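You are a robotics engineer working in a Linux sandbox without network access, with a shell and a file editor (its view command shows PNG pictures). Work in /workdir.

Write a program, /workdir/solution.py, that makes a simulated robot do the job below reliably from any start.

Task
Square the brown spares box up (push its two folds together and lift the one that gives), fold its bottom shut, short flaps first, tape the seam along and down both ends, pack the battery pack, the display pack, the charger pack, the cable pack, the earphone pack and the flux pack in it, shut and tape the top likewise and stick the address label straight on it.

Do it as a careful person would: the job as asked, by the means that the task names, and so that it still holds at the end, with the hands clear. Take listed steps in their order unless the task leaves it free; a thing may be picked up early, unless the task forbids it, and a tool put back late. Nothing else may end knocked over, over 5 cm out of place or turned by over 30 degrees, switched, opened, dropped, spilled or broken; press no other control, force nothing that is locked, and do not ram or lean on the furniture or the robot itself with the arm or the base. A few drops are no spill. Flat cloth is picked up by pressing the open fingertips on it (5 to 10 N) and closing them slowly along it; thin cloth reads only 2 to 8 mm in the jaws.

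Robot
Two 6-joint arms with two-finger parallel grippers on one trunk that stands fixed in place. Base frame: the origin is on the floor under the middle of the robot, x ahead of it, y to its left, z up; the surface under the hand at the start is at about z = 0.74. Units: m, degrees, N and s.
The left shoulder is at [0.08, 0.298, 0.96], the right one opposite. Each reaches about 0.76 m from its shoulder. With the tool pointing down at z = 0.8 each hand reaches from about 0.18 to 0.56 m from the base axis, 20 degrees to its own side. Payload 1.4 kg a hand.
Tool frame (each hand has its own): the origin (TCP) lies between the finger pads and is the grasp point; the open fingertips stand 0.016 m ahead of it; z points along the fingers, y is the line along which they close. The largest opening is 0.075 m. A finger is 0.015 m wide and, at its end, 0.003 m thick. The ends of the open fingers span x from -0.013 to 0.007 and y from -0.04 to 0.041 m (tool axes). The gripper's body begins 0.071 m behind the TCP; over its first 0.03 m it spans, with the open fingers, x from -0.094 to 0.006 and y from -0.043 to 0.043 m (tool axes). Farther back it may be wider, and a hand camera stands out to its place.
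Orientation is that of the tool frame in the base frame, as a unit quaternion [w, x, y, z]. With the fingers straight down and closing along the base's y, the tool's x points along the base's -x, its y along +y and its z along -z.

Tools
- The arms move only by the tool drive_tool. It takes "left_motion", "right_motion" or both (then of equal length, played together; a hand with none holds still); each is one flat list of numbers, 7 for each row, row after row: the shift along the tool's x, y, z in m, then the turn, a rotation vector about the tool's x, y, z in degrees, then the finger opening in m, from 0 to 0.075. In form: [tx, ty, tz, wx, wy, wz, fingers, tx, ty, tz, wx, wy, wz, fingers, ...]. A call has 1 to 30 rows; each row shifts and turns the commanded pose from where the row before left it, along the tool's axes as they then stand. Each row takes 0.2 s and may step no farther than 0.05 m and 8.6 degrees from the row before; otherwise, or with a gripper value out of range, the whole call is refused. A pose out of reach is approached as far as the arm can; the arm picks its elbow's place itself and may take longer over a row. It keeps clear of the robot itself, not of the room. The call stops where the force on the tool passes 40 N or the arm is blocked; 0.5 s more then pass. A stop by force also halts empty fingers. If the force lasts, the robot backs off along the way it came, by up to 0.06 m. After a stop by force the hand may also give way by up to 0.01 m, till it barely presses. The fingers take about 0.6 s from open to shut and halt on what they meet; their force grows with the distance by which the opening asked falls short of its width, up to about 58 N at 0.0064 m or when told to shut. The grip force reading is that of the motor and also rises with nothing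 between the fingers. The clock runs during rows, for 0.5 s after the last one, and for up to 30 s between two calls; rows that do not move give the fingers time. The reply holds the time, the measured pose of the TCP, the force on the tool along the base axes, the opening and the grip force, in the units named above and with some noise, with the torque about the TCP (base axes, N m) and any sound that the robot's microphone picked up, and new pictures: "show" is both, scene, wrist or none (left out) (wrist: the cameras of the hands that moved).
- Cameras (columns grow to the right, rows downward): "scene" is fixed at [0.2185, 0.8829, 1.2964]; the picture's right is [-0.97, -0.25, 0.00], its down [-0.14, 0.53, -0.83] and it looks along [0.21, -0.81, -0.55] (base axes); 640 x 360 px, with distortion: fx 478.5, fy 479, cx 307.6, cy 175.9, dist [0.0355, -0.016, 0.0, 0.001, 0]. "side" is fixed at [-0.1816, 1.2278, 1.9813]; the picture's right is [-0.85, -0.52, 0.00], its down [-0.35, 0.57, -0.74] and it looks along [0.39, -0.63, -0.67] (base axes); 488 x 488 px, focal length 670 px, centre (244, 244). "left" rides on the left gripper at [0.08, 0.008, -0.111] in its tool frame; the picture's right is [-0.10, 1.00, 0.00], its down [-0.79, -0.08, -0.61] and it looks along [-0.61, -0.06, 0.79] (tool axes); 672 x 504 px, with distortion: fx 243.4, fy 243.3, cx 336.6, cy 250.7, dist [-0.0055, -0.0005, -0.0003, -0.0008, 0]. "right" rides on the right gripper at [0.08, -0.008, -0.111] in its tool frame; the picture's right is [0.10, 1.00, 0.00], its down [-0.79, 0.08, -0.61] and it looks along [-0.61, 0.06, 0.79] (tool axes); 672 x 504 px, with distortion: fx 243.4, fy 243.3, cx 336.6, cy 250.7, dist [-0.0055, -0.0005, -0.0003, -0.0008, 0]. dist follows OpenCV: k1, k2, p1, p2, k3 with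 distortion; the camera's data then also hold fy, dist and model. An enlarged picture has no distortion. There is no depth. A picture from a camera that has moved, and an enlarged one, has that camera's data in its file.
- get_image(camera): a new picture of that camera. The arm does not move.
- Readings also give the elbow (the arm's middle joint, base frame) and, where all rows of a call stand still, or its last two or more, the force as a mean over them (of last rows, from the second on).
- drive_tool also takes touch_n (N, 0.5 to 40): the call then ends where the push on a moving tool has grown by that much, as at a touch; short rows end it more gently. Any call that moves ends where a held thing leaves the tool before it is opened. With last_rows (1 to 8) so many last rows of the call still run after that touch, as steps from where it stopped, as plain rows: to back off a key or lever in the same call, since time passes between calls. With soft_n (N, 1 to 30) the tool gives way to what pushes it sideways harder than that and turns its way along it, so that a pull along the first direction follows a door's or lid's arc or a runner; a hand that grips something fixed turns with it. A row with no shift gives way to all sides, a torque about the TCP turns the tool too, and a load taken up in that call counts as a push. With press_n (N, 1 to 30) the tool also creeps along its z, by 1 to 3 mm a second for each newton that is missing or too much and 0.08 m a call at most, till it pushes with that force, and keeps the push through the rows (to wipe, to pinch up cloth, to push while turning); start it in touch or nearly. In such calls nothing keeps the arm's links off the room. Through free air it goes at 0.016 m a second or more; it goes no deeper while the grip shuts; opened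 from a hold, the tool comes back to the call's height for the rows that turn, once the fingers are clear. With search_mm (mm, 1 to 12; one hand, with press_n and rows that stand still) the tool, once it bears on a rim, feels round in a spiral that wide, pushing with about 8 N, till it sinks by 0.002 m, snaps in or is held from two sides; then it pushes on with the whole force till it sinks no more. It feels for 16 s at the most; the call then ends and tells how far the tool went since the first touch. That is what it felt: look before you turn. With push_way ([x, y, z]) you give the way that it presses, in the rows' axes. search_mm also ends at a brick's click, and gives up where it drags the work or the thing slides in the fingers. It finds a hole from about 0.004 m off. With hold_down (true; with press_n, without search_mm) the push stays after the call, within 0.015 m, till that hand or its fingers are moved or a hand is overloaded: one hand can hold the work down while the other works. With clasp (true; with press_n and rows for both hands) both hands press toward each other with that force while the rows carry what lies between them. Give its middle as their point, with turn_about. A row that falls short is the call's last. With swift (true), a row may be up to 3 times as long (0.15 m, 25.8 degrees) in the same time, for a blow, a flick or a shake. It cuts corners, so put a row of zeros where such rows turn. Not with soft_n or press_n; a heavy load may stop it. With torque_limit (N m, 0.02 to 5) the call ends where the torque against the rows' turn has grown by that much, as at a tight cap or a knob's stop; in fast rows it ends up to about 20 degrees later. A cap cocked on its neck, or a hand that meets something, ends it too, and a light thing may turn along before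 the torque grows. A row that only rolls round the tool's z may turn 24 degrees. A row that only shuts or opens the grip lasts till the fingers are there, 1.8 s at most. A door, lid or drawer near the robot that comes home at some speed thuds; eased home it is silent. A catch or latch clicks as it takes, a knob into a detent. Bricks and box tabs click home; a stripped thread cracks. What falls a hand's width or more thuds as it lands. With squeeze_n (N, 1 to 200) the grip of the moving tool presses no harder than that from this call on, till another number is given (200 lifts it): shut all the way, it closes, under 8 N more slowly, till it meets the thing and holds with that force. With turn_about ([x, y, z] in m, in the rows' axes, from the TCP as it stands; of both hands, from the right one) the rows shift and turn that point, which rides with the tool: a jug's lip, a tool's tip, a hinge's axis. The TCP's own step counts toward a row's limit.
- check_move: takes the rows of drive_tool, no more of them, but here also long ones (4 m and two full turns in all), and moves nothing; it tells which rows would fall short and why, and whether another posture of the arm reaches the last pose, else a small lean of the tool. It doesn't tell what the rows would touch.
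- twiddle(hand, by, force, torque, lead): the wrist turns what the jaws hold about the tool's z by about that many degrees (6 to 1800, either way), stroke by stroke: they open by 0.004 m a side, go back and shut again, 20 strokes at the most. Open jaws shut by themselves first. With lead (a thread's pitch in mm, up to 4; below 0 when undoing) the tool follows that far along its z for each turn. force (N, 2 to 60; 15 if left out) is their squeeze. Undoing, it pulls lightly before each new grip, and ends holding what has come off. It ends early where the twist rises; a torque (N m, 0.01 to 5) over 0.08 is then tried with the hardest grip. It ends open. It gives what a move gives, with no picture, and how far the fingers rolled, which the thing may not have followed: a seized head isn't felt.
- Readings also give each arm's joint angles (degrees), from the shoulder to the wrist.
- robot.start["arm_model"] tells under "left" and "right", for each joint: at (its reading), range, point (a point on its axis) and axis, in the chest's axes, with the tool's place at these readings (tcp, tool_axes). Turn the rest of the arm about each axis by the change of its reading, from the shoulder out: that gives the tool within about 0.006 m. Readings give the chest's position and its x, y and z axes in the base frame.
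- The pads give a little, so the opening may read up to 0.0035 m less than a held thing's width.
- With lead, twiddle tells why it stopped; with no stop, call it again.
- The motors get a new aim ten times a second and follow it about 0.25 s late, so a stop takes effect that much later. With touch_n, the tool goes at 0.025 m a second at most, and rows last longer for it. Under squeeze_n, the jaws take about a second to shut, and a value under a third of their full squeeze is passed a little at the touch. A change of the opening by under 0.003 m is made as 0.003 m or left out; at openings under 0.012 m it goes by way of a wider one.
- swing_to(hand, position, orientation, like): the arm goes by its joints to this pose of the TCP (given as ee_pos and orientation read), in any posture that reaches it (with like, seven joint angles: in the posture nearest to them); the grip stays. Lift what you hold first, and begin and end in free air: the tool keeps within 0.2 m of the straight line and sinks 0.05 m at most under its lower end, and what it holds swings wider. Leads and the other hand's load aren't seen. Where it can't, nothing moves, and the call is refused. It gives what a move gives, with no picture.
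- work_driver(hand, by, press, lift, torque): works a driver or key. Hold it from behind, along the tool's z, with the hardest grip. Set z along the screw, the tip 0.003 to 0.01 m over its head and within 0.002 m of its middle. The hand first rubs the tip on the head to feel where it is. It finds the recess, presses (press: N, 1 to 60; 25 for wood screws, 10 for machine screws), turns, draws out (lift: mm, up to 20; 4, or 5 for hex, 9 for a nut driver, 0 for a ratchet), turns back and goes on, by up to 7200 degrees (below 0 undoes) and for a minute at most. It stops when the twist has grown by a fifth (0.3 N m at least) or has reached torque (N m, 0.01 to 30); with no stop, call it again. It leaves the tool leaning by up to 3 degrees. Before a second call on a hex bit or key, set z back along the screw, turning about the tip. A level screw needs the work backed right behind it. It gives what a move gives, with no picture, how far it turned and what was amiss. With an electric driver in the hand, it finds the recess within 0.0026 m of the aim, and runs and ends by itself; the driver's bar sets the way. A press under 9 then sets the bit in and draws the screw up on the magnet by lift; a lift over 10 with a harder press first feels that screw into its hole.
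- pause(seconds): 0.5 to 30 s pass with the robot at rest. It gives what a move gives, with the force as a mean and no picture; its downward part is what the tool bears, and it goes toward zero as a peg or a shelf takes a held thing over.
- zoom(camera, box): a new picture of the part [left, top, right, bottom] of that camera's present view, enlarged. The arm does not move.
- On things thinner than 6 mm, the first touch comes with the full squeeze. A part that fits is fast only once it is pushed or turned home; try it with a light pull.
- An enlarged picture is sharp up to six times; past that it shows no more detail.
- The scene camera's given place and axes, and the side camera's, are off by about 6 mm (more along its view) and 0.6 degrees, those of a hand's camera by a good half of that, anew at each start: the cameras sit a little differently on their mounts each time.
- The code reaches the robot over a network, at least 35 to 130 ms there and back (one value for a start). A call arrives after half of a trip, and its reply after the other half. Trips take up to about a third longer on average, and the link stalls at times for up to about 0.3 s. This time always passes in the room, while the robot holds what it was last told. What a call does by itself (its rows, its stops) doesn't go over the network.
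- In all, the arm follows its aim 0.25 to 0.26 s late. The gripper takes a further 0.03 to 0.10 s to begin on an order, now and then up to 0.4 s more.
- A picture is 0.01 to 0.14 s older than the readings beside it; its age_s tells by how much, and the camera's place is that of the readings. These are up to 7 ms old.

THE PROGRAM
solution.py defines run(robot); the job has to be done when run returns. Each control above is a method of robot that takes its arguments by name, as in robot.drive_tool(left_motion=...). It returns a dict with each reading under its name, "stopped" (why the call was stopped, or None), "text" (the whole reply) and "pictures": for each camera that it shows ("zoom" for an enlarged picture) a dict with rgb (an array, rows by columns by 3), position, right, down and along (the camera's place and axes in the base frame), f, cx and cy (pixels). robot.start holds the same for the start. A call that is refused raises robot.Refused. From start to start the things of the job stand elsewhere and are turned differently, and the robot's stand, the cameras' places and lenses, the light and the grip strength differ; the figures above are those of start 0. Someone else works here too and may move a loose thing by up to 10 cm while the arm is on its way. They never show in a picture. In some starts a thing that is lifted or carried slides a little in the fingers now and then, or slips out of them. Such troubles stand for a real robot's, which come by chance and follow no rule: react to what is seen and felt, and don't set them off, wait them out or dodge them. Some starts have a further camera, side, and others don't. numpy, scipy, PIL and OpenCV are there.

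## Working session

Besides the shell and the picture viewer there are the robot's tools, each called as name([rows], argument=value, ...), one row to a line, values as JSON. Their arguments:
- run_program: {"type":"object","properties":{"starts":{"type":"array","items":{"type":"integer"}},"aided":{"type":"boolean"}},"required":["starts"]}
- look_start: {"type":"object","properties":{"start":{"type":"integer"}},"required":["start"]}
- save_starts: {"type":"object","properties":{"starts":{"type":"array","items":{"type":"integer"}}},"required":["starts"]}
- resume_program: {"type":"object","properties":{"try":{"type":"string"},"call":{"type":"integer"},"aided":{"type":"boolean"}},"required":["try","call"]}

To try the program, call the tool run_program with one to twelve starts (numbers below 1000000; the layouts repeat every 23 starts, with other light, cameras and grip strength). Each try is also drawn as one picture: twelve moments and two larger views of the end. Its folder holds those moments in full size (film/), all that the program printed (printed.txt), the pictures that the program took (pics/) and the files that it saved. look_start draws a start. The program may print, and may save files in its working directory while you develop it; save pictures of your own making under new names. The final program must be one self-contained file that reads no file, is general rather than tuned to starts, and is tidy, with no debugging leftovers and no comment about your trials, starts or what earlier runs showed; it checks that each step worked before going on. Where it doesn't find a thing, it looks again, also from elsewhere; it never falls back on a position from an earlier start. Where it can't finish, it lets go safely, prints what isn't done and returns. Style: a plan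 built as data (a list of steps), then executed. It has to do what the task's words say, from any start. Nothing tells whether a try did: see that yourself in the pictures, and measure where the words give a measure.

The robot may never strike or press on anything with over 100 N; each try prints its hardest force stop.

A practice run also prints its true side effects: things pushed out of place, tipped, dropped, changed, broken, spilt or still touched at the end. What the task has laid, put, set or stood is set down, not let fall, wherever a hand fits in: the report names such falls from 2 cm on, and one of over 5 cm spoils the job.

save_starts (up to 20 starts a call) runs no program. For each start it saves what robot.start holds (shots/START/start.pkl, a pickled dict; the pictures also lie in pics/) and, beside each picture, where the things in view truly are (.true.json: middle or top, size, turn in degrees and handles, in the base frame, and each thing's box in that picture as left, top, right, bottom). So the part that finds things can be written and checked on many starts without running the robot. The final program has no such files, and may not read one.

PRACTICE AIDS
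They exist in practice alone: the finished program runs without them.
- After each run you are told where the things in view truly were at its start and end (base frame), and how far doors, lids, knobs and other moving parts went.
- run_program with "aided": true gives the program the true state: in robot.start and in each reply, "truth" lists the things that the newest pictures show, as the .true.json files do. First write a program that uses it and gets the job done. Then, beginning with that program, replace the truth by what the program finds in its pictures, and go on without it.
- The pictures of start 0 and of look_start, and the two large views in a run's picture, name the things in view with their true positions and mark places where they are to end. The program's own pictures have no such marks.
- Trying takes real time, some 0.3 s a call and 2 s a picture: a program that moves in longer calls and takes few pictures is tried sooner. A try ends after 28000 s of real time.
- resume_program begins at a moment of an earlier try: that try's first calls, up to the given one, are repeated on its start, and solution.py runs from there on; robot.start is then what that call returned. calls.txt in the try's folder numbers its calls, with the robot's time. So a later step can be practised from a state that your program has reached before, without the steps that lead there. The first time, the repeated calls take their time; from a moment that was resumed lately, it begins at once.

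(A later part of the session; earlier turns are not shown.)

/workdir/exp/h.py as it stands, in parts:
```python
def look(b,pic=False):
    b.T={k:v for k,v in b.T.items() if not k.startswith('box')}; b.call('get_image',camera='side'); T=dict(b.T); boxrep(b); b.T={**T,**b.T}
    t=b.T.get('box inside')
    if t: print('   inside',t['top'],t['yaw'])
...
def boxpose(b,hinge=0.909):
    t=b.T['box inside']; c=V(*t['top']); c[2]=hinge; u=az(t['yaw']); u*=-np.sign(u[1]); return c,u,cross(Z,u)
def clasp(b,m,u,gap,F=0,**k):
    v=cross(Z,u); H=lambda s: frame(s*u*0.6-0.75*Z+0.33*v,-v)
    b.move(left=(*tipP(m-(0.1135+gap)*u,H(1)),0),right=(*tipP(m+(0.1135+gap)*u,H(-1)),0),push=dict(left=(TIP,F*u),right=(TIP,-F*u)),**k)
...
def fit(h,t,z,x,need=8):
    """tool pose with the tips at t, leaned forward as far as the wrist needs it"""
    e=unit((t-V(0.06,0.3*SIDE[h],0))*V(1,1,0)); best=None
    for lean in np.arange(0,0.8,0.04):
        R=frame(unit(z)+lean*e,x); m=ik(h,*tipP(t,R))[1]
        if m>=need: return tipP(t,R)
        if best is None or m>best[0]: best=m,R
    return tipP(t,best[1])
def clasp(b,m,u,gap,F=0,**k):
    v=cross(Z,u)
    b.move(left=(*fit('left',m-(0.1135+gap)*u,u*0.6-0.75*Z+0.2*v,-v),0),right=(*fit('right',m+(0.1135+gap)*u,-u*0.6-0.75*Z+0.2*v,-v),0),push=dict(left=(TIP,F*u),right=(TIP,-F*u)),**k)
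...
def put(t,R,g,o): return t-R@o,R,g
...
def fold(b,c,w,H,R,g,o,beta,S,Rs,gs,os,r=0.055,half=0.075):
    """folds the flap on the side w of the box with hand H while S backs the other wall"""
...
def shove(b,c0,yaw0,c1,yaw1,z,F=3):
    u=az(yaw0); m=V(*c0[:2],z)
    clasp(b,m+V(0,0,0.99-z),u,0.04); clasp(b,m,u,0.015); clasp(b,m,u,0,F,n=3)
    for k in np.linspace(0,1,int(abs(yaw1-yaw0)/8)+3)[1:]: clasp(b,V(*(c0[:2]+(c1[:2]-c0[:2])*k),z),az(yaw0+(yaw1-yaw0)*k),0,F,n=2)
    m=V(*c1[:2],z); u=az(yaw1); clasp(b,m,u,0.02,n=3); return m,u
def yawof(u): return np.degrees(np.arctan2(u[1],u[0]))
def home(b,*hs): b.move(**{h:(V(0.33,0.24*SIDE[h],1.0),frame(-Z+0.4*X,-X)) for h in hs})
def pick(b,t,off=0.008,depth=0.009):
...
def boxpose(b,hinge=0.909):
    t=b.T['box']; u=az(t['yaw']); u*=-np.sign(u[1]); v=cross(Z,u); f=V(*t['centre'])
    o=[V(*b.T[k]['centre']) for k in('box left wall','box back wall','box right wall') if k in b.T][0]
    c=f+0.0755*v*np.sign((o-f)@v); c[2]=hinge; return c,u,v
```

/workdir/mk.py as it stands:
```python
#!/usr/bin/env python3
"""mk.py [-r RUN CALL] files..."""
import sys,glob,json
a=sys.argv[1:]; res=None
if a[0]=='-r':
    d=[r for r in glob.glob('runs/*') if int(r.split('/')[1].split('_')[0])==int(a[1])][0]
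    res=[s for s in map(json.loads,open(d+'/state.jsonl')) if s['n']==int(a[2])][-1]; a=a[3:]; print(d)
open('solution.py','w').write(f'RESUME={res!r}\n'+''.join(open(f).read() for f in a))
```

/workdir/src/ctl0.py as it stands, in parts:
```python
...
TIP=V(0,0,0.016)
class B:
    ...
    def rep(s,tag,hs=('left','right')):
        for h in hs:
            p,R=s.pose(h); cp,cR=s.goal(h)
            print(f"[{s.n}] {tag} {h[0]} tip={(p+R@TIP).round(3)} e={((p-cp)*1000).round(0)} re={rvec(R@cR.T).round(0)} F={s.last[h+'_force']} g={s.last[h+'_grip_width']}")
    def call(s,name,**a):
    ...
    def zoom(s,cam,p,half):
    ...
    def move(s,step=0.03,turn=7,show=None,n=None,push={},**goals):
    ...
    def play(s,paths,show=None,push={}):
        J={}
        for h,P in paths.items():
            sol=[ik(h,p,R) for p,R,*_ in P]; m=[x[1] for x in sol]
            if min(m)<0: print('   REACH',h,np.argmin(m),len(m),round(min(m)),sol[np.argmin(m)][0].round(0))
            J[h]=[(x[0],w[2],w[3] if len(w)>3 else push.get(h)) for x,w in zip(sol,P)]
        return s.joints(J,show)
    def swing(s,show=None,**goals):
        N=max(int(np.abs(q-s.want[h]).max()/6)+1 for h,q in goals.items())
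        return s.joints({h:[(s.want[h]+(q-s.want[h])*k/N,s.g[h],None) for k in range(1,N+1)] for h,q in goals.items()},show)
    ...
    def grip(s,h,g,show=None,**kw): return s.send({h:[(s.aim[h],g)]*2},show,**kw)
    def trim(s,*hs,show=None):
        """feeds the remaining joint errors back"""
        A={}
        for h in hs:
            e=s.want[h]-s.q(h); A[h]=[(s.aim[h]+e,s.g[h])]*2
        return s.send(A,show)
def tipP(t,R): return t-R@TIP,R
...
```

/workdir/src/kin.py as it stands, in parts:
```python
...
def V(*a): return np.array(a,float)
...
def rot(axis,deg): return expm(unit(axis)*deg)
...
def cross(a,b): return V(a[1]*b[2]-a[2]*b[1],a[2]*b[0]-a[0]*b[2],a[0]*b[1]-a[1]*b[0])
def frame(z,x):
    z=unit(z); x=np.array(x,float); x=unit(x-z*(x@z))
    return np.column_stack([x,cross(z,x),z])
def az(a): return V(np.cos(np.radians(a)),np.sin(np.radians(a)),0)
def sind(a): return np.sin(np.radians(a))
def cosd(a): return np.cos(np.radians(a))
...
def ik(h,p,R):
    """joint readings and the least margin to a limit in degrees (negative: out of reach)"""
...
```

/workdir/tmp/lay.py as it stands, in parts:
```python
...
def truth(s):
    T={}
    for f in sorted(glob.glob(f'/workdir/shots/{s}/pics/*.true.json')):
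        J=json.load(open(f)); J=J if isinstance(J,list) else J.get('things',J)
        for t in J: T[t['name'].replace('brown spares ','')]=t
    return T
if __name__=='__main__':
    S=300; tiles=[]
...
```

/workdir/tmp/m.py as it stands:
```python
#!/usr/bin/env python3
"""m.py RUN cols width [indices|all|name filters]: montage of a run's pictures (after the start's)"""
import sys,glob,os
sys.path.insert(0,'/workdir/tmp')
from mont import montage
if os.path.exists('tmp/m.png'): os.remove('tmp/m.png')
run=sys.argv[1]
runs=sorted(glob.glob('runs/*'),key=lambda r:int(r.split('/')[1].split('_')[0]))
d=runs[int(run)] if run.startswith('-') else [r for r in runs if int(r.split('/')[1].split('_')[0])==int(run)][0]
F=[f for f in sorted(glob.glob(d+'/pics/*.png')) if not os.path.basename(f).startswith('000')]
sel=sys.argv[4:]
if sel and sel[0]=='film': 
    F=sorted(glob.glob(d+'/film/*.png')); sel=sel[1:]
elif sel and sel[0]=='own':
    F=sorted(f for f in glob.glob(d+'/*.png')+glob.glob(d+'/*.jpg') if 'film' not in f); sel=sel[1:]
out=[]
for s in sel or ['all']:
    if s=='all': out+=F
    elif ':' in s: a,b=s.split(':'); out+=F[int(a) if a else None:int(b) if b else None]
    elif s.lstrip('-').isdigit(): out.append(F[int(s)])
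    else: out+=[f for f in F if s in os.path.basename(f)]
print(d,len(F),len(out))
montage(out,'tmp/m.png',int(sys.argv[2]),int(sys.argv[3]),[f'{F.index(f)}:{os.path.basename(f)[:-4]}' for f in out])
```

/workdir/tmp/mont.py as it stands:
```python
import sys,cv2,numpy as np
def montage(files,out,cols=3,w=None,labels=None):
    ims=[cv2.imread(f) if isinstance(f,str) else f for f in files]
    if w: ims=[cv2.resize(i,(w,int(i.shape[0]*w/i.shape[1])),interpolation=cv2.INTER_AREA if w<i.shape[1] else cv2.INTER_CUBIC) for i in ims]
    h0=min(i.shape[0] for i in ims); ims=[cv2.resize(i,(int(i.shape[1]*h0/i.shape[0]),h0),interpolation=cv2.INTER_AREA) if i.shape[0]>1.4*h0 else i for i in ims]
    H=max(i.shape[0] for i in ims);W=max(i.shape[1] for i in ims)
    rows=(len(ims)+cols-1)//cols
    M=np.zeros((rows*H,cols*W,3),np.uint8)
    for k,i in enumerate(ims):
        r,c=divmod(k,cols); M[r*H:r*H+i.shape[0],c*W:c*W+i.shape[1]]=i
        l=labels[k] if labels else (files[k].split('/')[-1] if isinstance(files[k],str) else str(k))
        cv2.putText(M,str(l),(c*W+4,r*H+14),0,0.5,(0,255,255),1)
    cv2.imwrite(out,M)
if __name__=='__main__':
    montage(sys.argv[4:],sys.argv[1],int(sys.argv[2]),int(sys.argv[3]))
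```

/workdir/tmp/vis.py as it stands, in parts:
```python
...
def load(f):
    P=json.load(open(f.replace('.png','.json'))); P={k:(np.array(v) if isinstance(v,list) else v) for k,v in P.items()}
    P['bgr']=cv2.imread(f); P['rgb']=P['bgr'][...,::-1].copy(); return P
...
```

View /workdir/tmp/m.png

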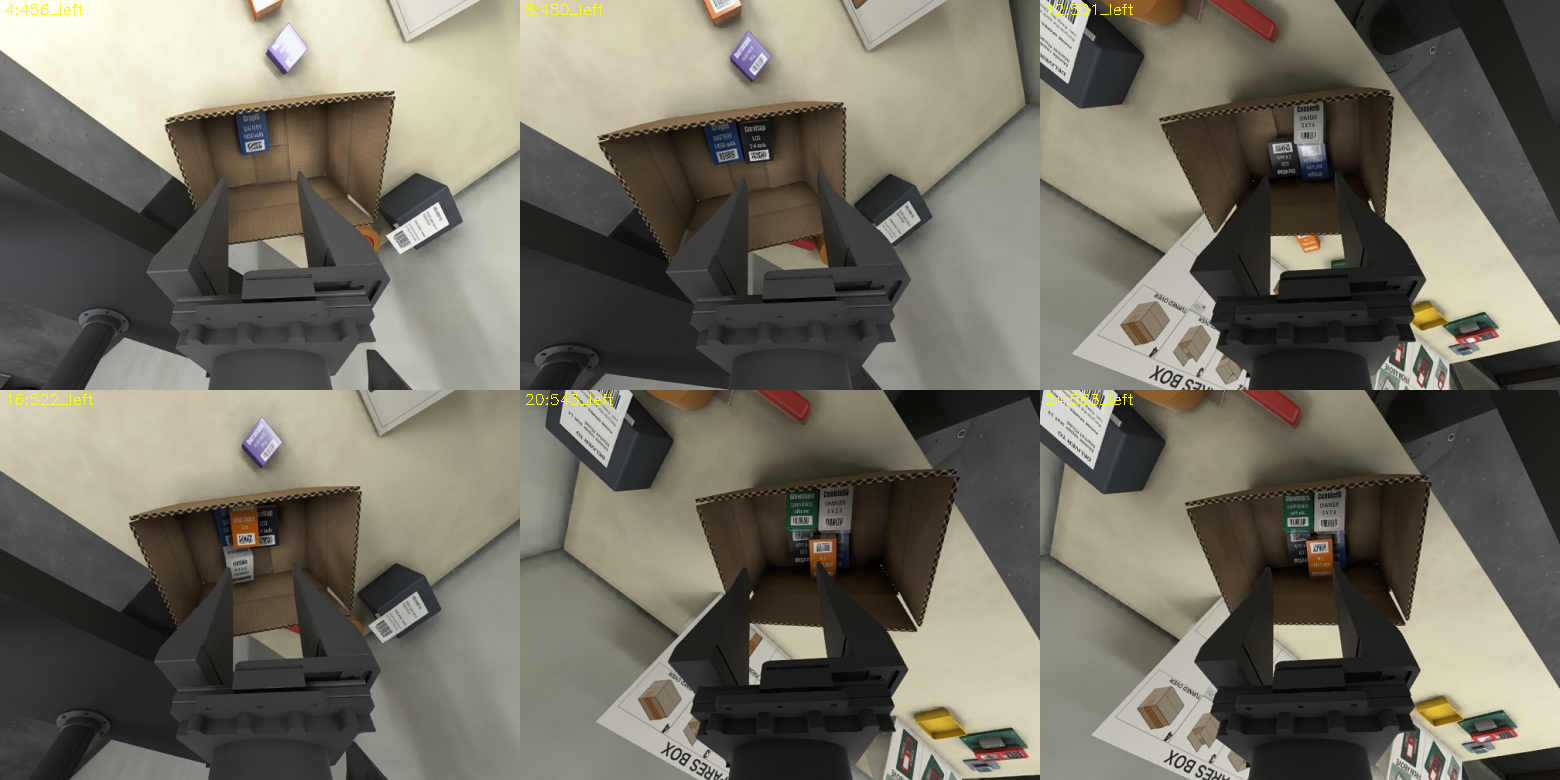

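```bash
cd /workdir && python3 - <<'E'
exec(open('/workdir/tmp/lay.py').read().split("if __name__")[0])
for s in (20,21,22):
    T=truth(s); print(s,[(k,v.get('centre',v.get('top')),v.get('yaw')) for k,v in T.items() if 'flap' not in k])
E
ls shots/20/pics
```

```text
20 [('battery pack', [0.302, 0.26, 0.751], -49.0), ('box inside', [0.263, 0.035, 0.818], -11.0), ('display pack', [0.232, 0.398, 0.752], 173.0), ('charger pack', [0.42, 0.289, 0.758], -93.0), ('cable pack', [0.604, 0.397, 0.754], -44.0), ('earphone pack', [0.308, 0.47, 0.755], -89.0), ('flux pack', [0.375, 0.364, 0.756], 156.0), ('address label', [0.313, -0.404, 0.815], -88.0), ('box left wall', [0.237, 0.083, 0.748], None), ('box back wall', [0.418, 0.048, 0.751], None)]
21 [('box', [0.392, 0.034, 0.742], -55.0), ('battery pack', [0.307, 0.254, 0.751], -109.0), ('box inside', [0.358, 0.009, 0.818], -55.0), ('display pack', [0.303, 0.37, 0.752], 80.0), ('charger pack', [0.578, 0.062, 0.758], 112.0), ('cable pack', [0.626, 0.32, 0.754], -119.0), ('earphone pack', [0.59, 0.165, 0.755], -59.0), ('flux pack', [0.535, 0.281, 0.756], 99.0), ('address label', [0.67, -0.432, 0.815], -58.0), ('box left wall', [0.372, 0.062, 0.748], None), ('box back wall', [0.479, -0.089, 0.751], None)]
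22 [('box', [0.46, 0.005, 0.742], -90.0), ('battery pack', [0.604, 0.322, 0.751], 67.0), ('box inside', [0.418, 0.005, 0.818], -90.0), ('display pack', [0.375, 0.304, 0.752], 9.0), ('charger pack', [0.541, 0.175, 0.758], -10.0), ('cable pack', [0.619, 0.228, 0.754], -87.0), ('earphone pack', [0.63, -0.141, 0.755], 52.0), ('flux pack', [0.638, 0.062, 0.756], -4.0), ('address label', [0.595, -0.497, 0.815], -90.0), ('box back wall', [0.46, -0.145, 0.751], None), ('box left wall', [0.46, 0.04, 0.748], None)]
000_left.json
000_left.png
000_left.true.json
000_right.json
000_right.png
000_right.true.json
000_scene.json
000_scene.png
000_scene.true.json
000_side.json
000_side.png
000_side.true.json
```

```bash
cd /workdir && python3 - <<'E'
s=open('tmp/lay.py').read()
s=s.replace("    return T\n","    if 'box' not in T: t=T['box inside']; T['box']=dict(centre=list(V(*t['top'][:2],0.742)+0.042*cross(Z,az(t['yaw']))),yaw=t['yaw'])\n    return T\n")
s=s.replace("        print(s,","        0 and print(s,")
open('tmp/lay.py','w').write(s)
E
python3 tmp/lay.py
```

```text
(no output)
```

View /workdir/tmp/m.png

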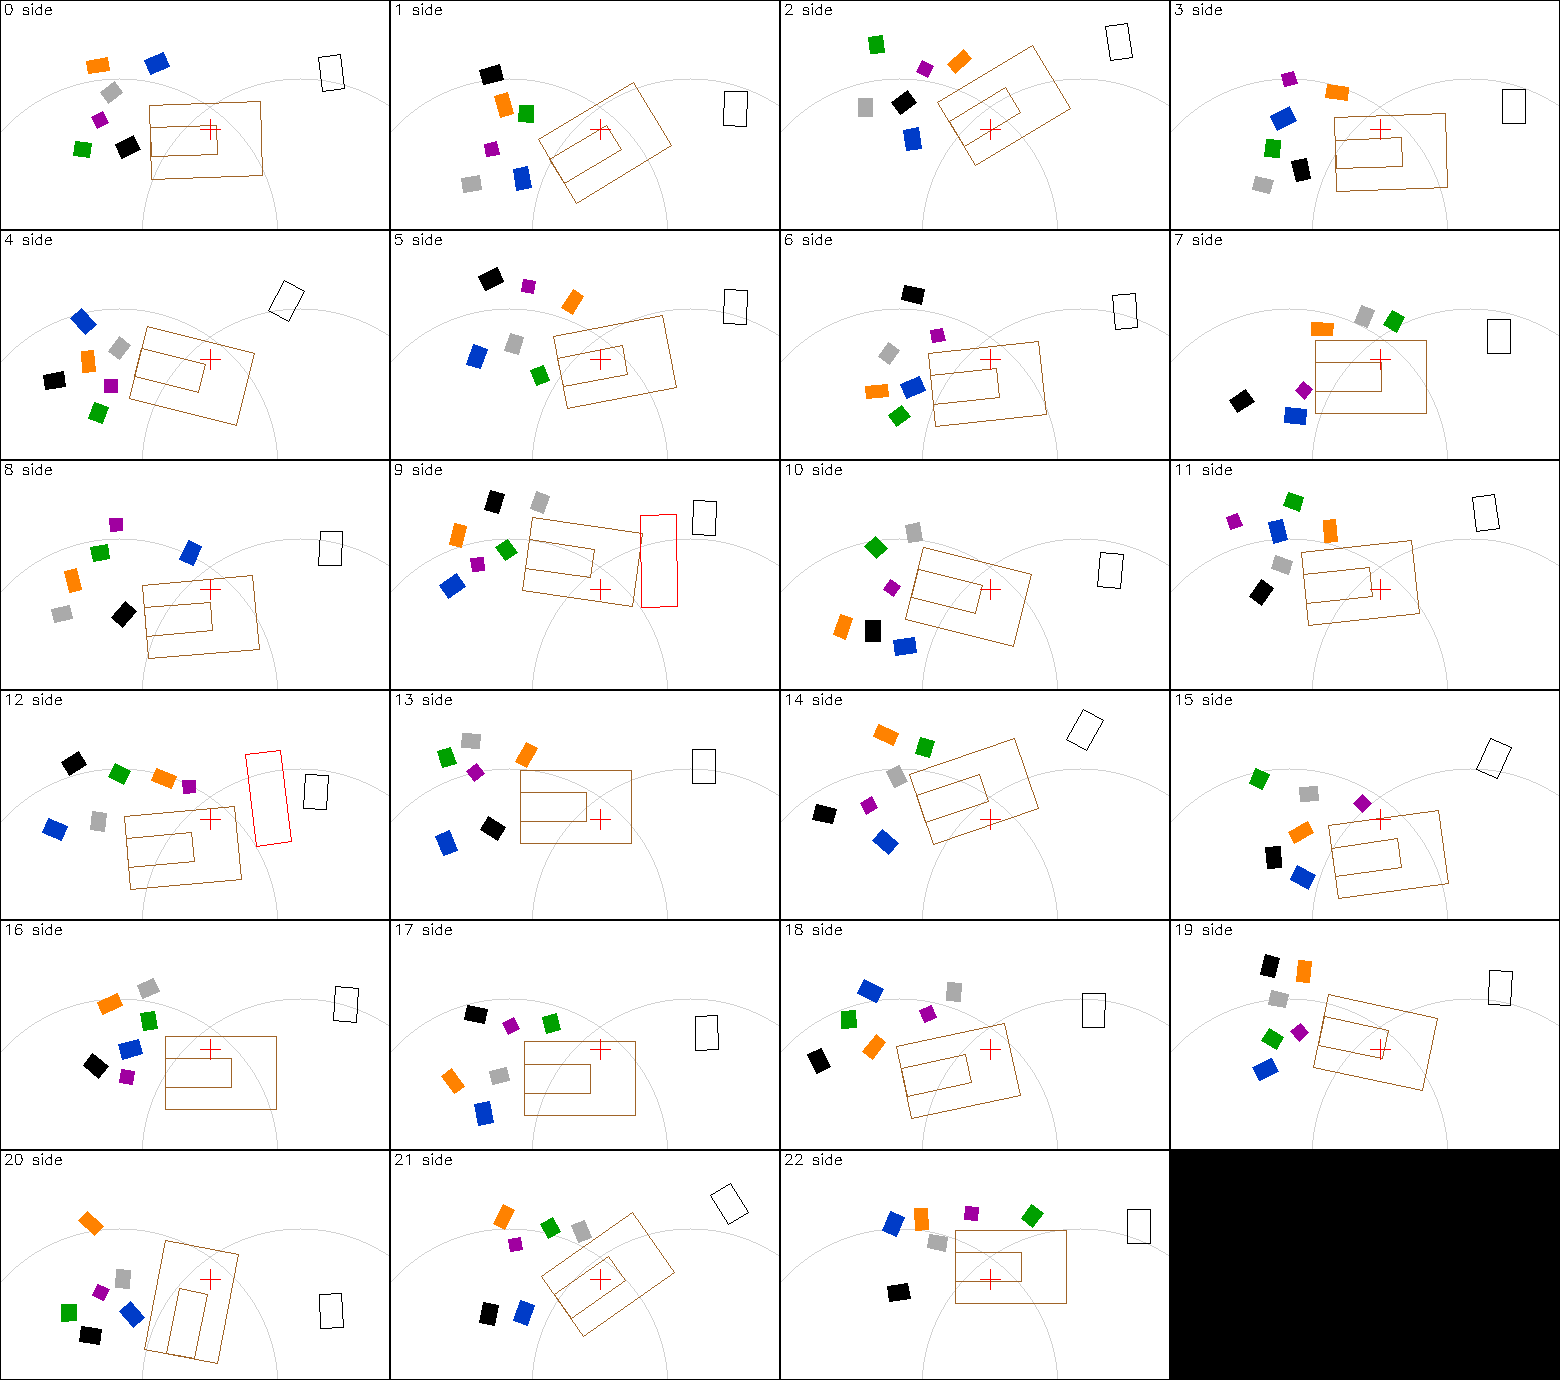

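```bash
cd /workdir && cat >> exp/h.py <<'E'
def place(b,c,u,du,row,t,floor):
    v=cross(Z,u); x=row*v; R=frame(-Z+0.16*x,x); m=V(*c[:2],0)+du*u; H='left'; w,l,h=t['size']; out=0.069-l/2+0.011; z=floor+h-0.008
    b.swing(left=ik(H,*fit(H,m+0.02*x+0.96*Z,R[:,2],x))[0]); b.move(left=fit(H,m+0.025*x+0.89*Z,R[:,2],x,4)); b.move(left=fit(H,m+(out-0.008)*x+0.85*Z,R[:,2],x,4),step=0.015); zz=min(z+0.028,max(z+0.004,0.80))
    b.move(left=tipP(m+(out-0.008)*x+zz*Z,R),step=0.012); b.trim(H); b.move(left=tipP(m+(out+0.004)*x+zz*Z,R),n=3)
    b.move(left=tipP(m+(out+0.001)*x+(z-0.002)*Z,R),step=0.008); b.rep('low',[H])
    b.grip(H,w+0.007); b.move(left=fit(H,m+(out-0.005)*x+0.85*Z,R[:,2],x,4),step=0.02); b.move(left=fit(H,m+0.025*x+0.96*Z,R[:,2],x))
def shorts(b,c,u,top=150,roll=0):
    v=cross(Z,u)
    def F(s,phi,r,out=0,f=0):
        tilt=np.interp(phi,[90,150],[18,12]); t=c+s*u*(0.11+out-r*sind(phi))+Z*r*cosd(phi)+0.003*v; h='left' if s<0 else 'right'
        return (*fit(h,t,-Z*cosd(tilt)-s*u*sind(tilt)+0.25*v,-v*cosd(roll)+s*u*sind(roll),4),0,(TIP,-f*(s*u*cosd(phi)+Z*sind(phi))))
    both=lambda P:{h:[F(s,p,r,0,f) for p,r,f in P] for h,s in(('left',-1),('right',1))}
    b.move(left=F(-1,0,0.12,out=0.03)[:3],right=F(1,0,0.12,out=0.03)[:3]); b.move(left=F(-1,0,0.055,out=0.02)[:3],right=F(1,0,0.055,out=0.02)[:3])
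    for a,e in((0,45),(45,90),(90,top-7)):
        b.play(both([(p,np.interp(p,[0,60,150],[0.055,0.052,0.044]),np.interp(p,[0,30,150],[2,7,7])) for p in np.arange(a,e,7.5)+7.5])); b.rep(e); look(b)
    b.call('pause',seconds=8); look(b); b.zoom('side',c,0.2)
    for P in(((145,0.048,3),(137,0.053,1),(130,0.058,0)),((120,0.064,0),(110,0.068,0),(100,0.068,0),(85,0.068,0),(60,0.06,0),(30,0.06,0))):
        b.play(both(P))
    b.move(left=F(-1,0,0.12,out=0.03)[:3],right=F(1,0,0.12,out=0.03)[:3]); look(b)
E
cat > exp/e34.py <<'E'
def run(robot):
    b=B(robot)
    c,u,v=boxpose(b,0.84); m,u=shove(b,c,yawof(u),V(0.40,-0.03,0),-36,0.79); clasp(b,m+0.2*Z,u,0.04); home(b,'left','right'); look(b)
    c,u,v=boxpose(b,0.84)
    for name,du,row,z in (('battery',-0.057,1,0.748),('display',0.057,1,0.748),('charger',0,1,0.744),('cable',0,1,0.78),('earphone',0,-1,0.744)):
        t=b.T[name+' pack']; pick(b,t,off=0.011,depth=0.008); place(b,c,u,du,row,t,z); b.call('get_image',camera='left'); look(b); c,u,v=boxpose(b,0.84)
        t=b.T[name+' pack']; print('   ->',((V(*t['centre'])-c*V(1,1,0))@np.column_stack([u,v,Z])).round(3),t['yaw'],t['tilt'])
    home(b,'left'); m,u=shove(b,c,yawof(u),V(0.40,-0.02,0),-80,0.79,F=4); clasp(b,m+0.2*Z,u,0.04); look(b)
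    c,u,v=boxpose(b,0.835); shorts(b,c,u,roll=10); b.call('get_image',camera='left')
E
./mk.py -r 53 360 src/kin.py src/ctl0.py exp/h.py exp/e34.py; ls runs | tail -3
```

```text
runs/053_start12
052_start12
053_start12
054_start12
```

resume_program(try="053_start12", call=360, aided=true)

```text
start 12: the program ran to its end; ended at 628 s after 155 calls; force stops 0; side effects: none; picture: runs/055_start12/film.png
truly, at the start (base frame, m): brown spares box middle [0.317, 0.166, 0.742], turned -85.0 degrees; battery pack middle [0.385, 0.516, 0.751], turned 157.0 degrees; brown spares box inside top [0.275, 0.163, 0.818], turned -85.0 degrees; display pack middle [0.605, 0.454, 0.752], turned -148.0 degrees; charger pack middle [0.411, 0.372, 0.758], turned 83.0 degrees; cable pack middle [0.555, 0.154, 0.754], turned -22.0 degrees; earphone pack middle [0.569, 0.302, 0.755], turned 152.0 degrees; flux pack middle [0.527, 0.069, 0.756], turned 2.0 degrees; address label middle [0.509, -0.354, 0.815], turned -93.0 degrees; brown spares box left bottom flap middle [0.232, 0.194, 0.748], turned to 0.0 degrees (shut 90.0, open 0.0); brown spares box left wall middle [0.314, 0.201, 0.748], turned to 2.0 degrees (shut 90.0, open 0.0); brown spares box front bottom flap middle [0.231, 0.159, 0.742], turned to 0.0 degrees (shut 90.0, open 0.0); brown spares box left top flap middle [0.396, 0.209, 0.748], turned to 0.0 degrees (shut 90.0, open 0.0); label feeder middle [0.535, -0.355, 0.777], turned -93.0 degrees; brown spares box front top flap middle [0.403, 0.174, 0.742], turned to 0.0 degrees (shut 90.0, open 0.0); red tape gun middle [0.489, -0.195, 0.769], turned 7.0 degrees
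truly, at the end (base frame, m): brown spares box middle [0.476, 0.003, 0.79], turned -81.0 degrees; battery pack middle [0.431, 0.037, 0.758], turned -81.0 degrees; display pack middle [0.44, -0.075, 0.759], turned -81.0 degrees; charger pack middle [0.444, -0.011, 0.772], turned -81.0 degrees; cable pack middle [0.426, 0.043, 0.783], turned -87.0 degrees; earphone pack middle [0.508, 0.361, 0.755], turned 156.0 degrees; flux pack middle [0.527, 0.069, 0.756], turned 2.0 degrees; address label middle [0.509, -0.354, 0.815], turned -93.0 degrees; brown spares box left top flap middle [0.39, 0.063, 0.847], turned to 70.7 degrees (shut 90.0, open 0.0); brown spares box right top flap middle [0.41, -0.085, 0.836], turned to 87.6 degrees (shut 90.0, open 0.0); brown spares box right wall middle [0.418, -0.123, 0.79], turned to 87.5 degrees (shut 90.0, open 0.0); brown spares box back top flap middle [0.325, -0.027, 0.876], turned to 0.3 degrees (shut 90.0, open 0.0); brown spares box left wall middle [0.383, 0.098, 0.79], turned to 87.5 degrees (shut 90.0, open 0.0); brown spares box front top flap middle [0.477, 0.003, 0.876], turned to -1.4 degrees (shut 90.0, open 0.0); brown spares box right bottom flap middle [0.41, -0.085, 0.745], turned to 89.7 degrees (shut 90.0, open 0.0); brown spares box left bottom flap middle [0.39, 0.061, 0.745], turned to 89.7 degrees (shut 90.0, open 0.0)
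truly, parts that move: brown spares box left bottom flap turns from 90 (shut) to 0 (open) degrees: 0 at the start, 0 to 90.5 on the way, 89.7 at the end; brown spares box left wall turns from 90 (shut) to 0 (open) degrees: 2 at the start, 2 to 87.5 on the way, 87.5 at the end; brown spares box front bottom flap turns from 90 (shut) to 0 (open) degrees: 0 at the start, 0 to 90.3 on the way, 90.2 at the end; brown spares box left top flap turns from 90 (shut) to 0 (open) degrees: 0 at the start, -1.4 to 118.4 on the way, 70.7 at the end; brown spares box front top flap turns from 90 (shut) to 0 (open) degrees: 0 at the start, -1.4 to 1 on the way, -1.4 at the end; brown spares box right top flap turns from 90 (shut) to 0 (open) degrees: 1.3 at the start, 0.3 to 145.1 on the way, 87.6 at the end; brown spares box right wall turns from 90 (shut) to 0 (open) degrees: 87.5 at the start, 87.5 to 87.5 on the way, 87.5 at the end; brown spares box right bottom flap turns from 90 (shut) to 0 (open) degrees: 90 at the start, 89.7 to 90 on the way, 89.7 at the end
 12.3
[412] low l tip=[ 0.455 -0.015  0.771] e=[-1. -1.  9.] re=[-0. -0. -0.] F=[-1.2, 0.8, 1.4] g=0.049
   box [0.43, 0.046, 0.79] -37.0 90 th [87.5] LT=4 RB=90
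   inside [0.384, -0.015, 0.748] -37.0
   -> [0.056 0.028 0.759] -38.0 0
pick charger pack 39 0
[422] at l tip=[0.402 0.379 0.769] e=[1. 2. 1.] re=[ 0. -1.  0.] F=[0.2, 0.0, 2.7] g=0.0701
   held 0.0451 11.0
[432] low l tip=[0.417 0.029 0.793] e=[ 2.  2. 23.] re=[ 1. -1. -0.] F=[-0.9, 0.3, 7.0] g=0.0453
   box [0.431, 0.048, 0.79] -38.0 90 th [87.5] LT=4
   inside [0.384, -0.013, 0.748] -38.0
   -> [0.009 0.042 0.773] -39.0 40
pick cable pack 11 0
[442] at l tip=[0.561 0.163 0.76 ] e=[ 1. -1.  0.] re=[ 0. -1. -0.] F=[-0.9, 0.3, 1.2] g=0.0696
   held 0.0409 13.1
[452] low l tip=[0.41  0.022 0.821] e=[-2. -2. 23.] re=[-0. -1. -0.] F=[-1.0, -4.9, 10.3] g=0.0409
   box [0.431, 0.048, 0.79] -38.0 90 th [87.5] LT=4
   inside [0.384, -0.013, 0.748] -38.0
   -> [-0.026  0.032  0.793] -38.0 37
pick earphone pack 6 3
[463] at l tip=[0.566 0.293 0.763] e=[2. 0. 1.] re=[-0. -1. -0.] F=[-0.7, 1.3, 1.3] g=0.0701
   held 0.0 28.2
[473] low l tip=[ 0.355 -0.053  0.778] e=[ 3. -0. 14.] re=[-0. -1. -0.] F=[0.0, 0.1, 4.5] g=0.0
   box [0.431, 0.048, 0.79] -38.0 90 th [87.5] LT=4
   inside [0.384, -0.013, 0.748] -38.0
   -> [-0.132  0.37   0.755] 156.0 0
   box [0.474, -0.003, 0.79] -80.0 90 th [87.5] LT=4
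   inside [0.399, -0.016, 0.748] -80.0
[497] 45 l tip=[0.392 0.051 0.877] e=[ 2. -4.  5.] re=[-1. -1. -0.] F=[-3.9, 5.2, 2.3] g=0.0
[497] 45 r tip=[ 0.41  -0.083  0.871] e=[-5.  4. -2.] re=[1. 1. 1.] F=[1.4, -3.1, 4.3] g=0.0
   box [0.474, 0.002, 0.79] -81.0 90 th [87.5] LT=50 RB=90 RT=51
   inside [0.398, -0.01, 0.748] -81.0
[500] 90 l tip=[0.393 0.044 0.837] e=[ 1. -0.  1.] re=[-1. -0.  0.] F=[0.5, -1.2, 4.5] g=0.0
[500] 90 r tip=[ 0.409 -0.074  0.828] e=[-4.  1. -7.] re=[0. 1. 0.] F=[-1.5, -0.3, 6.0] g=0.0
   box [0.474, 0.002, 0.79] -81.0 90 th [87.5] LT=92 RB=90 RT=100
   inside [0.398, -0.01, 0.748] -81.0
[503] 143 l tip=[0.391 0.057 0.814] e=[  3. -13.  16.] re=[-3. -1. -0.] F=[0.2, -9.3, 11.3] g=0.0
[503] 143 r tip=[ 0.42 -0.1   0.8 ] e=[2. 2. 3.] re=[-0. -1.  0.] F=[-2.1, 7.4, 7.7] g=0.0
   box [0.474, 0.002, 0.79] -81.0 90 th [87.5] LB=90 LT=118 RB=90 RT=145
   inside [0.398, -0.01, 0.748] -81.0
   box [0.474, 0.002, 0.79] -81.0 90 th [87.5] LB=90 LT=118 RB=90 RT=145
   inside [0.398, -0.01, 0.748] -81.0
   box [0.476, 0.003, 0.79] -81.0 90 th [87.5] LT=71 RB=90 RT=88
   inside [0.4, -0.009, 0.748] -81.0
```

```bash
cd /workdir; head -22 runs/055_start12/printed.txt; tmp/m.py 55 3 520 left
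```

```text
   box [0.444, 0.033, 0.79] -39.0 90 th [87.5] 
pick battery pack 38 0
[379] at l tip=[0.379 0.503 0.752] e=[-2. -3. -2.] re=[-0.  0. -0.] F=[-3.3, -2.4, 1.4] g=0.0703
   held 0.0495 14.1
[390] low l tip=[0.383 0.047 0.771] e=[ 2.  1. 11.] re=[ 0. -1.  0.] F=[-0.8, -0.2, 3.2] g=0.0495
   box [0.428, 0.044, 0.79] -38.0 90 th [87.5] LB=90 LT=4
   inside [0.381, -0.016, 0.748] -38.0
   -> [-0.036  0.037  0.758] -38.0 0
pick display pack -8 39
   REACH left 5 6 -8 [-30.  83.  24.  71.  51.  93.]
   REACH left 2 3 -8 [-30.  87.  24.  68.  51.  93.]
[401] at l tip=[0.601 0.441 0.749] e=[-3.  1. -7.] re=[-0. -0. -0.] F=[4.9, 5.1, 0.9] g=0.0696
   REACH left 1 2 -8 [-30.  82.  24.  72.  51.  93.]
   held 0.049 12.3
[412] low l tip=[ 0.455 -0.015  0.771] e=[-1. -1.  9.] re=[-0. -0. -0.] F=[-1.2, 0.8, 1.4] g=0.049
   box [0.43, 0.046, 0.79] -37.0 90 th [87.5] LT=4 RB=90
   inside [0.384, -0.015, 0.748] -37.0
   -> [0.056 0.028 0.759] -38.0 0
pick charger pack 39 0
[422] at l tip=[0.402 0.379 0.769] e=[1. 2. 1.] re=[ 0. -1.  0.] F=[0.2, 0.0, 2.7] g=0.0701
   held 0.0451 11.0
[432] low l tip=[0.417 0.029 0.793] e=[ 2.  2. 23.] re=[ 1. -1. -0.] F=[-0.9, 0.3, 7.0] g=0.0453
runs/055_start12 32 6
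```

View /workdir/tmp/m.png

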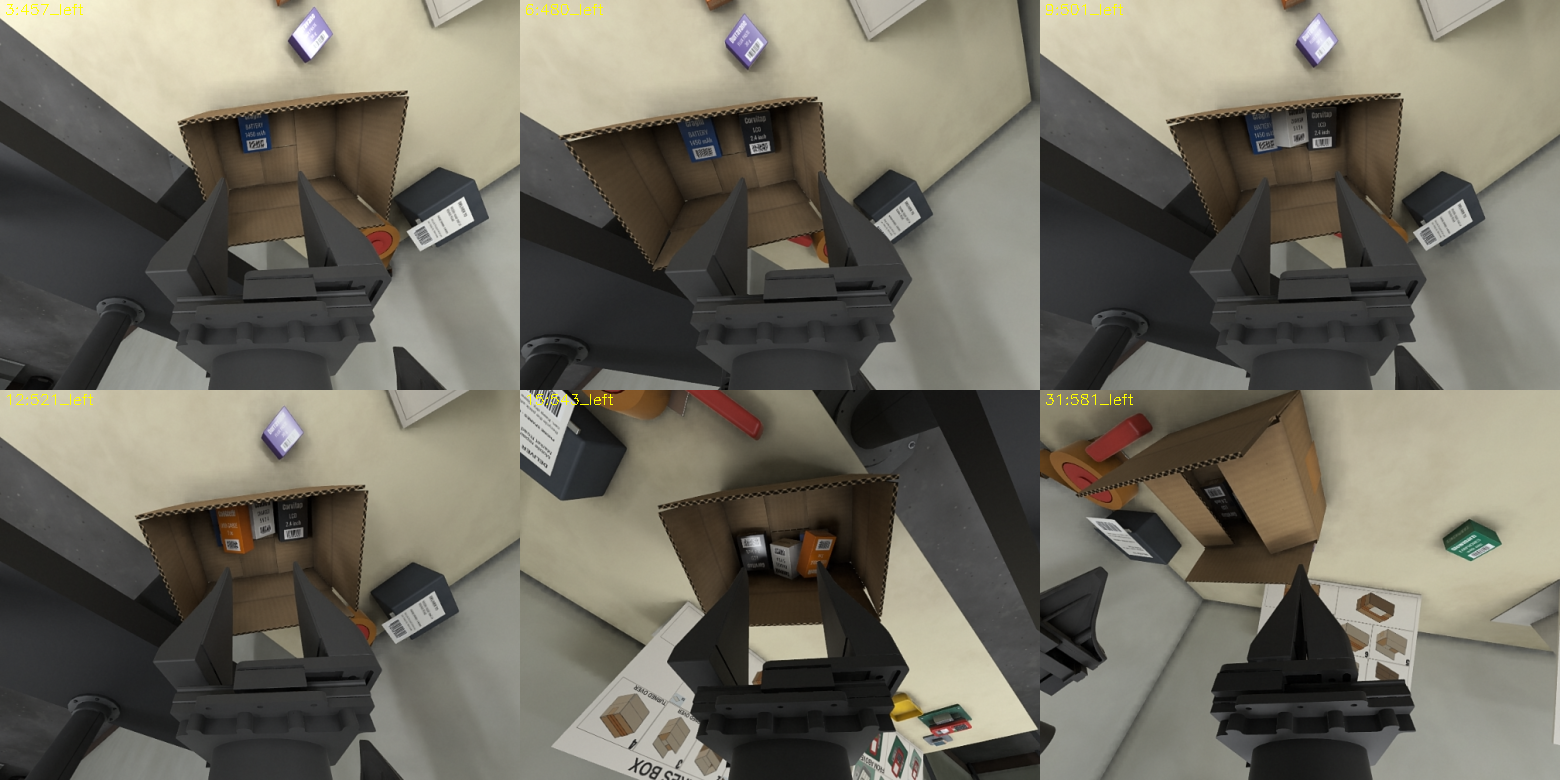

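```bash
cd /workdir && tail -3 runs/055_start12/calls.txt; tail -1 runs/055_start12/state.jsonl | cut -c1-60
cat > exp/e35.py <<'E'
def run(robot):
    b=B(robot); look(b); c,u,v=boxpose(b,0.84); m,u=shove(b,c,yawof(u),V(0.44,-0.02,0),-33,0.80,F=5); clasp(b,m+0.2*Z,u,0.04); look(b)
    c,u,v=boxpose(b,0.839); b.A=np.column_stack([u,v,Z]); print(c,yawof(u))
    RR=frame(-Z+0.36*v,-v); oR=V(-0.01,0,0.016); RL=frame(u*sind(35)-Z*cosd(35),-u); oL=V(0,0.003*np.sign(RL[:,1]@-v),0.016)
    Rs=frame(-Z+0.9*v,-v); Ls=rot(u,-30)@RL
    b.move(left=put(c+0.11*v+0.13*Z,Ls,0,oL),right=put(c-0.105*v+0.13*Z,RR,0.06,oR))
    b.move(left=put(c+0.09*v-0.012*Z,Ls,0,oL),right=put(c-0.095*v+0.055*Z,RR,0.06,oR),step=0.02)
    fold(b,c,-v,'right',RR,0.06,oR,18,'left',Ls,0,oL); look(b); b.zoom('scene',c,0.17)
    c,u,v=boxpose(b,0.839)
    b.move(left=put(c+0.095*v+0.055*Z,RL,0,oL),right=put(c-0.105*v+0.06*Z,Rs,0.06,oR)); b.move(right=put(c-0.087*v-0.012*Z,Rs,0.06,oR),step=0.02)
    fold(b,c,v,'left',RL,0,oL,10,'right',Rs,0.06,oR); look(b); b.zoom('scene',c,0.17)
E
N=$(tail -1 runs/055_start12/state.jsonl | python3 -c "import json,sys;print(json.load(sys.stdin)['n'])"); echo $N; ./mk.py -r 55 $N src/kin.py src/ctl0.py exp/h.py exp/e35.py
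```

```text
513 627.4 s get_image
514 627.5 s get_image
515 627.6 s get_image
{"n": 515, "g": {"left": 0, "right": 0}, "aim": {"left": [22
515
runs/055_start12
```

resume_program(try="055_start12", call=515, aided=true)

```text
start 12: the program ran to its end; ended at 737 s after 135 calls; force stops 0; side effects: none; picture: runs/056_start12/film.png
truly, at the start (base frame, m): brown spares box middle [0.317, 0.166, 0.742], turned -85.0 degrees; battery pack middle [0.385, 0.516, 0.751], turned 157.0 degrees; brown spares box inside top [0.275, 0.163, 0.818], turned -85.0 degrees; display pack middle [0.605, 0.454, 0.752], turned -148.0 degrees; charger pack middle [0.411, 0.372, 0.758], turned 83.0 degrees; cable pack middle [0.555, 0.154, 0.754], turned -22.0 degrees; earphone pack middle [0.569, 0.302, 0.755], turned 152.0 degrees; flux pack middle [0.527, 0.069, 0.756], turned 2.0 degrees; address label middle [0.509, -0.354, 0.815], turned -93.0 degrees; brown spares box left bottom flap middle [0.232, 0.194, 0.748], turned to 0.0 degrees (shut 90.0, open 0.0); brown spares box left wall middle [0.314, 0.201, 0.748], turned to 2.0 degrees (shut 90.0, open 0.0); brown spares box front bottom flap middle [0.231, 0.159, 0.742], turned to 0.0 degrees (shut 90.0, open 0.0); brown spares box left top flap middle [0.396, 0.209, 0.748], turned to 0.0 degrees (shut 90.0, open 0.0); label feeder middle [0.535, -0.355, 0.777], turned -93.0 degrees; brown spares box front top flap middle [0.403, 0.174, 0.742], turned to 0.0 degrees (shut 90.0, open 0.0); red tape gun middle [0.489, -0.195, 0.769], turned 7.0 degrees
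truly, at the end (base frame, m): brown spares box middle [0.489, 0.055, 0.79], turned -36.0 degrees; display pack middle [0.519, -0.022, 0.759], turned -36.0 degrees; earphone pack middle [0.508, 0.361, 0.755], turned 156.0 degrees; flux pack middle [0.529, 0.071, 0.756], turned 1.0 degrees; address label middle [0.509, -0.354, 0.815], turned -93.0 degrees; brown spares box back top flap middle [0.404, -0.072, 0.876], turned to 1.8 degrees (shut 90.0, open 0.0); brown spares box back wall middle [0.403, -0.073, 0.79], turned to 91.8 degrees (shut 90.0, open 0.0); brown spares box front top flap middle [0.489, 0.054, 0.876], turned to 1.5 degrees (shut 90.0, open 0.0); brown spares box left top flap middle [0.384, 0.037, 0.851], turned to 63.5 degrees (shut 90.0, open 0.0); brown spares box right top flap middle [0.505, -0.053, 0.836], turned to 87.5 degrees (shut 90.0, open 0.0); brown spares box left bottom flap middle [0.387, 0.035, 0.745], turned to 89.7 degrees (shut 90.0, open 0.0); brown spares box left wall middle [0.355, 0.056, 0.79], turned to 88.2 degrees (shut 90.0, open 0.0); brown spares box right bottom flap middle [0.505, -0.053, 0.745], turned to 89.7 degrees (shut 90.0, open 0.0); brown spares box right wall middle [0.537, -0.075, 0.79], turned to 88.2 degrees (shut 90.0, open 0.0); red tape gun middle [0.373, -0.289, 0.769], turned -76.0 degrees; label feeder middle [0.535, -0.355, 0.777], turned -93.0 degrees
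truly, parts that move: brown spares box left bottom flap turns from 90 (shut) to 0 (open) degrees: 0 at the start, 0 to 90.5 on the way, 89.7 at the end; brown spares box left wall turns from 90 (shut) to 0 (open) degrees: 2 at the start, 2 to 88.2 on the way, 88.2 at the end; brown spares box front bottom flap turns from 90 (shut) to 0 (open) degrees: 0 at the start, 0 to 90.3 on the way, 90 at the end; brown spares box left top flap turns from 90 (shut) to 0 (open) degrees: 0 at the start, -1.4 to 107 on the way, 63.5 at the end; brown spares box front top flap turns from 90 (shut) to 0 (open) degrees: 0 at the start, -5.5 to 2.6 on the way, 1.5 at the end; brown spares box right top flap turns from 90 (shut) to 0 (open) degrees: 1.3 at the start, 0.3 to 145.1 on the way, 87.5 at the end; brown spares box right wall turns from 90 (shut) to 0 (open) degrees: 87.5 at the start, 87.4 to 88.2 on the way, 88.2 at the end; brown spares box right bottom flap turns from 90 (shut) to 0 (open) degrees: 90 at the start, 89.7 to 90 on the way, 89.7 at the end
-3 shift=0 f=10.9 fr=-4.0 Fs=[ 0.6  4.2 -3. ]
610 phi=7 r=57 u=-3 shift=0 f=10.9 fr=-4.0 Fs=[ 0.6  4.2 -3. ]
611 phi=7 r=57 u=-3 shift=0 f=10.9 fr=-4.0 Fs=[ 0.6  4.2 -3. ]
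612 phi=7 r=57 u=-3 shift=0 f=10.9 fr=-4.0 Fs=[ 0.6  4.2 -3. ]
   box [0.492, 0.059, 0.79] -36.0 90 th [87.7] KB=90 KT=5 LB=90 LT=64 RB=90 RT=88
614 phi=7 r=57 u=-2 shift=0 f=10.9 fr=-4.0 Fs=[ 0.6  4.2 -3. ]
615 phi=7 r=56 u=-2 shift=0 f=10.9 fr=-4.0 Fs=[ 0.6  4.2 -3. ]
616 phi=7 r=57 u=-2 shift=0 f=10.9 fr=-4.0 Fs=[ 0.6  4.2 -3. ]
617 phi=7 r=56 u=-2 shift=0 f=10.9 fr=-4.0 Fs=[ 0.6  4.2 -3. ]
   box [0.492, 0.059, 0.79] -36.0 90 th [87.8] KB=90 KT=5 LB=90 LT=64 RB=90 RT=88
619 phi=7 r=57 u=-2 shift=0 f=10.9 fr=-4.0 Fs=[ 0.6  4.2 -3. ]
620 phi=7 r=57 u=-2 shift=0 f=10.9 fr=-4.0 Fs=[ 0.6  4.2 -3. ]
621 phi=7 r=56 u=-2 shift=0 f=10.9 fr=-4.0 Fs=[ 0.6  4.2 -3. ]
622 phi=7 r=56 u=-2 shift=0 f=10.9 fr=-4.0 Fs=[ 0.6  4.2 -3. ]
   box [0.492, 0.059, 0.79] -36.0 90 th [87.8] KB=90 KT=5 LB=90 LT=64 RB=90 RT=88
624 phi=7 r=56 u=-2 shift=0 f=10.9 fr=-4.0 Fs=[ 0.6  4.2 -3. ]
625 phi=7 r=56 u=-2 shift=0 f=10.9 fr=-4.0 Fs=[ 0.6  4.2 -3. ]
626 phi=7 r=56 u=-2 shift=0 f=10.9 fr=-4.0 Fs=[ 0.6  4.2 -3. ]
627 phi=7 r=56 u=-2 shift=0 f=10.9 fr=-4.0 Fs=[ 0.6  4.2 -3. ]
   box [0.492, 0.059, 0.79] -36.0 90 th [87.9] KB=90 KT=5 LB=90 LT=64 RB=90 RT=88
629 phi=7 r=56 u=-2 shift=0 f=10.9 fr=-4.0 Fs=[ 0.6  4.2 -3. ]
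630 phi=7 r=56 u=-2 shift=0 f=10.9 fr=-4.0 Fs=[ 0.6  4.2 -3. ]
631 phi=7 r=56 u=-2 shift=0 f=10.9 fr=-4.0 Fs=[ 0.6  4.2 -3. ]
632 phi=8 r=56 u=-2 shift=0 f=10.9 fr=-4.0 Fs=[ 0.6  4.2 -3. ]
   box [0.493, 0.059, 0.79] -36.0 90 th [88.0] FT=2 KB=90 KT=5 LB=90 LT=64 RB=90 RT=88
634 phi=8 r=56 u=-2 shift=0 f=11.0 fr=-4.0 Fs=[ 0.6  4.2 -3. ]
635 phi=7 r=57 u=-1 shift=0 f=11.0 fr=-4.0 Fs=[ 0.6  4.2 -3. ]
636 phi=8 r=57 u=-1 shift=0 f=10.9 fr=-4.0 Fs=[ 0.6  4.2 -3. ]
637 phi=8 r=56 u=-1 shift=0 f=11.0 fr=-4.0 Fs=[ 0.6  4.2 -3. ]
   box [0.493, 0.059, 0.79] -36.0 90 th [88.1] FT=2 KB=90 KT=5 LB=90 LT=64 RB=90 RT=88
639 phi=8 r=56 u=-1 shift=0 f=11.0 fr=-4.0 Fs=[ 0.6  4.2 -3. ]
640 phi=8 r=56 u=-1 shift=0 f=11.0 fr=-4.0 Fs=[ 0.6  4.2 -3. ]
641 phi=8 r=57 u=-1 shift=0 f=11.0 fr=-4.0 Fs=[ 0.6  4.2 -3. ]
642 phi=8 r=57 u=-1 shift=0 f=11.0 fr=-4.0 Fs=[ 0.6  4.2 -3. ]
   box [0.493, 0.059, 0.79] -36.0 90 th [88.1] FT=2 KB=90 KT=5 LB=90 LT=64 RB=90 RT=88
   box [0.493, 0.058, 0.79] -36.0 90 th [88.2] FT=3 KB=90 KT=5 LB=90 LT=64 RB=90 RT=88
   box [0.489, 0.055, 0.79] -36.0 90 th [88.2] KB=90 LB=90 LT=64 RB=90 RT=88
```

```bash
cd /workdir
cat > exp/e36.py <<'E'
def run(robot):
    b=B(robot); c,u,v=boxpose(b,0.84); m,u=shove(b,c,yawof(u),V(0.39,-0.02,0),-80,0.79); clasp(b,m+0.2*Z,u,0.04); look(b)
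    c,u,v=boxpose(b,0.835); roll=10
    def F(s,phi,r,out=0,f=0):
        tilt=np.interp(phi,[90,150],[18,12]); t=c+s*u*(0.11+out-r*sind(phi))+Z*r*cosd(phi)+0.003*v; h='left' if s<0 else 'right'
        return (*fit(h,t,-Z*cosd(tilt)-s*u*sind(tilt)+0.25*v,-v*cosd(roll)+s*u*sind(roll),4),0,(TIP,-f*(s*u*cosd(phi)+Z*sind(phi))))
    both=lambda P:{h:[F(s,p,r,0,f) for p,r,f in P] for h,s in(('left',-1),('right',1))}
    b.move(left=F(-1,0,0.12,out=0.03)[:3],right=F(1,0,0.12,out=0.03)[:3]); b.move(left=F(-1,0,0.055,out=0.02)[:3],right=F(1,0,0.055,out=0.02)[:3])
    a=0
    def ang():
        b.call('get_image',camera='side'); return [b.T[f'box {k} top flap']['now'] for k in('left','right')]
    for top,hold in ((110,0.5),(110,3),(110,10),(110,30),(110,90),(110,0.5),(110,0.5),(110,0.5),(125,3),(125,30),(140,3),(140,30)):
        b.play(both([(p,0.052,np.interp(p,[0,30,150],[2,6,6])) for p in np.linspace(a,top,int((top-a)/7.5)+1)[1:]])); m0=ang()
        for k in range(int(np.ceil(hold/30))): b.call('pause',seconds=min(hold,30))
        m1=ang(); b.play(both([(p,0.052,0) for p in np.linspace(top,35,10)[1:]])); r0=ang(); b.call('pause',seconds=10); print(top,hold,m0,m1,r0,ang()); a=35
E
./mk.py -r 53 360 src/kin.py src/ctl0.py exp/h.py exp/e36.py
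```

```text
runs/053_start12
```

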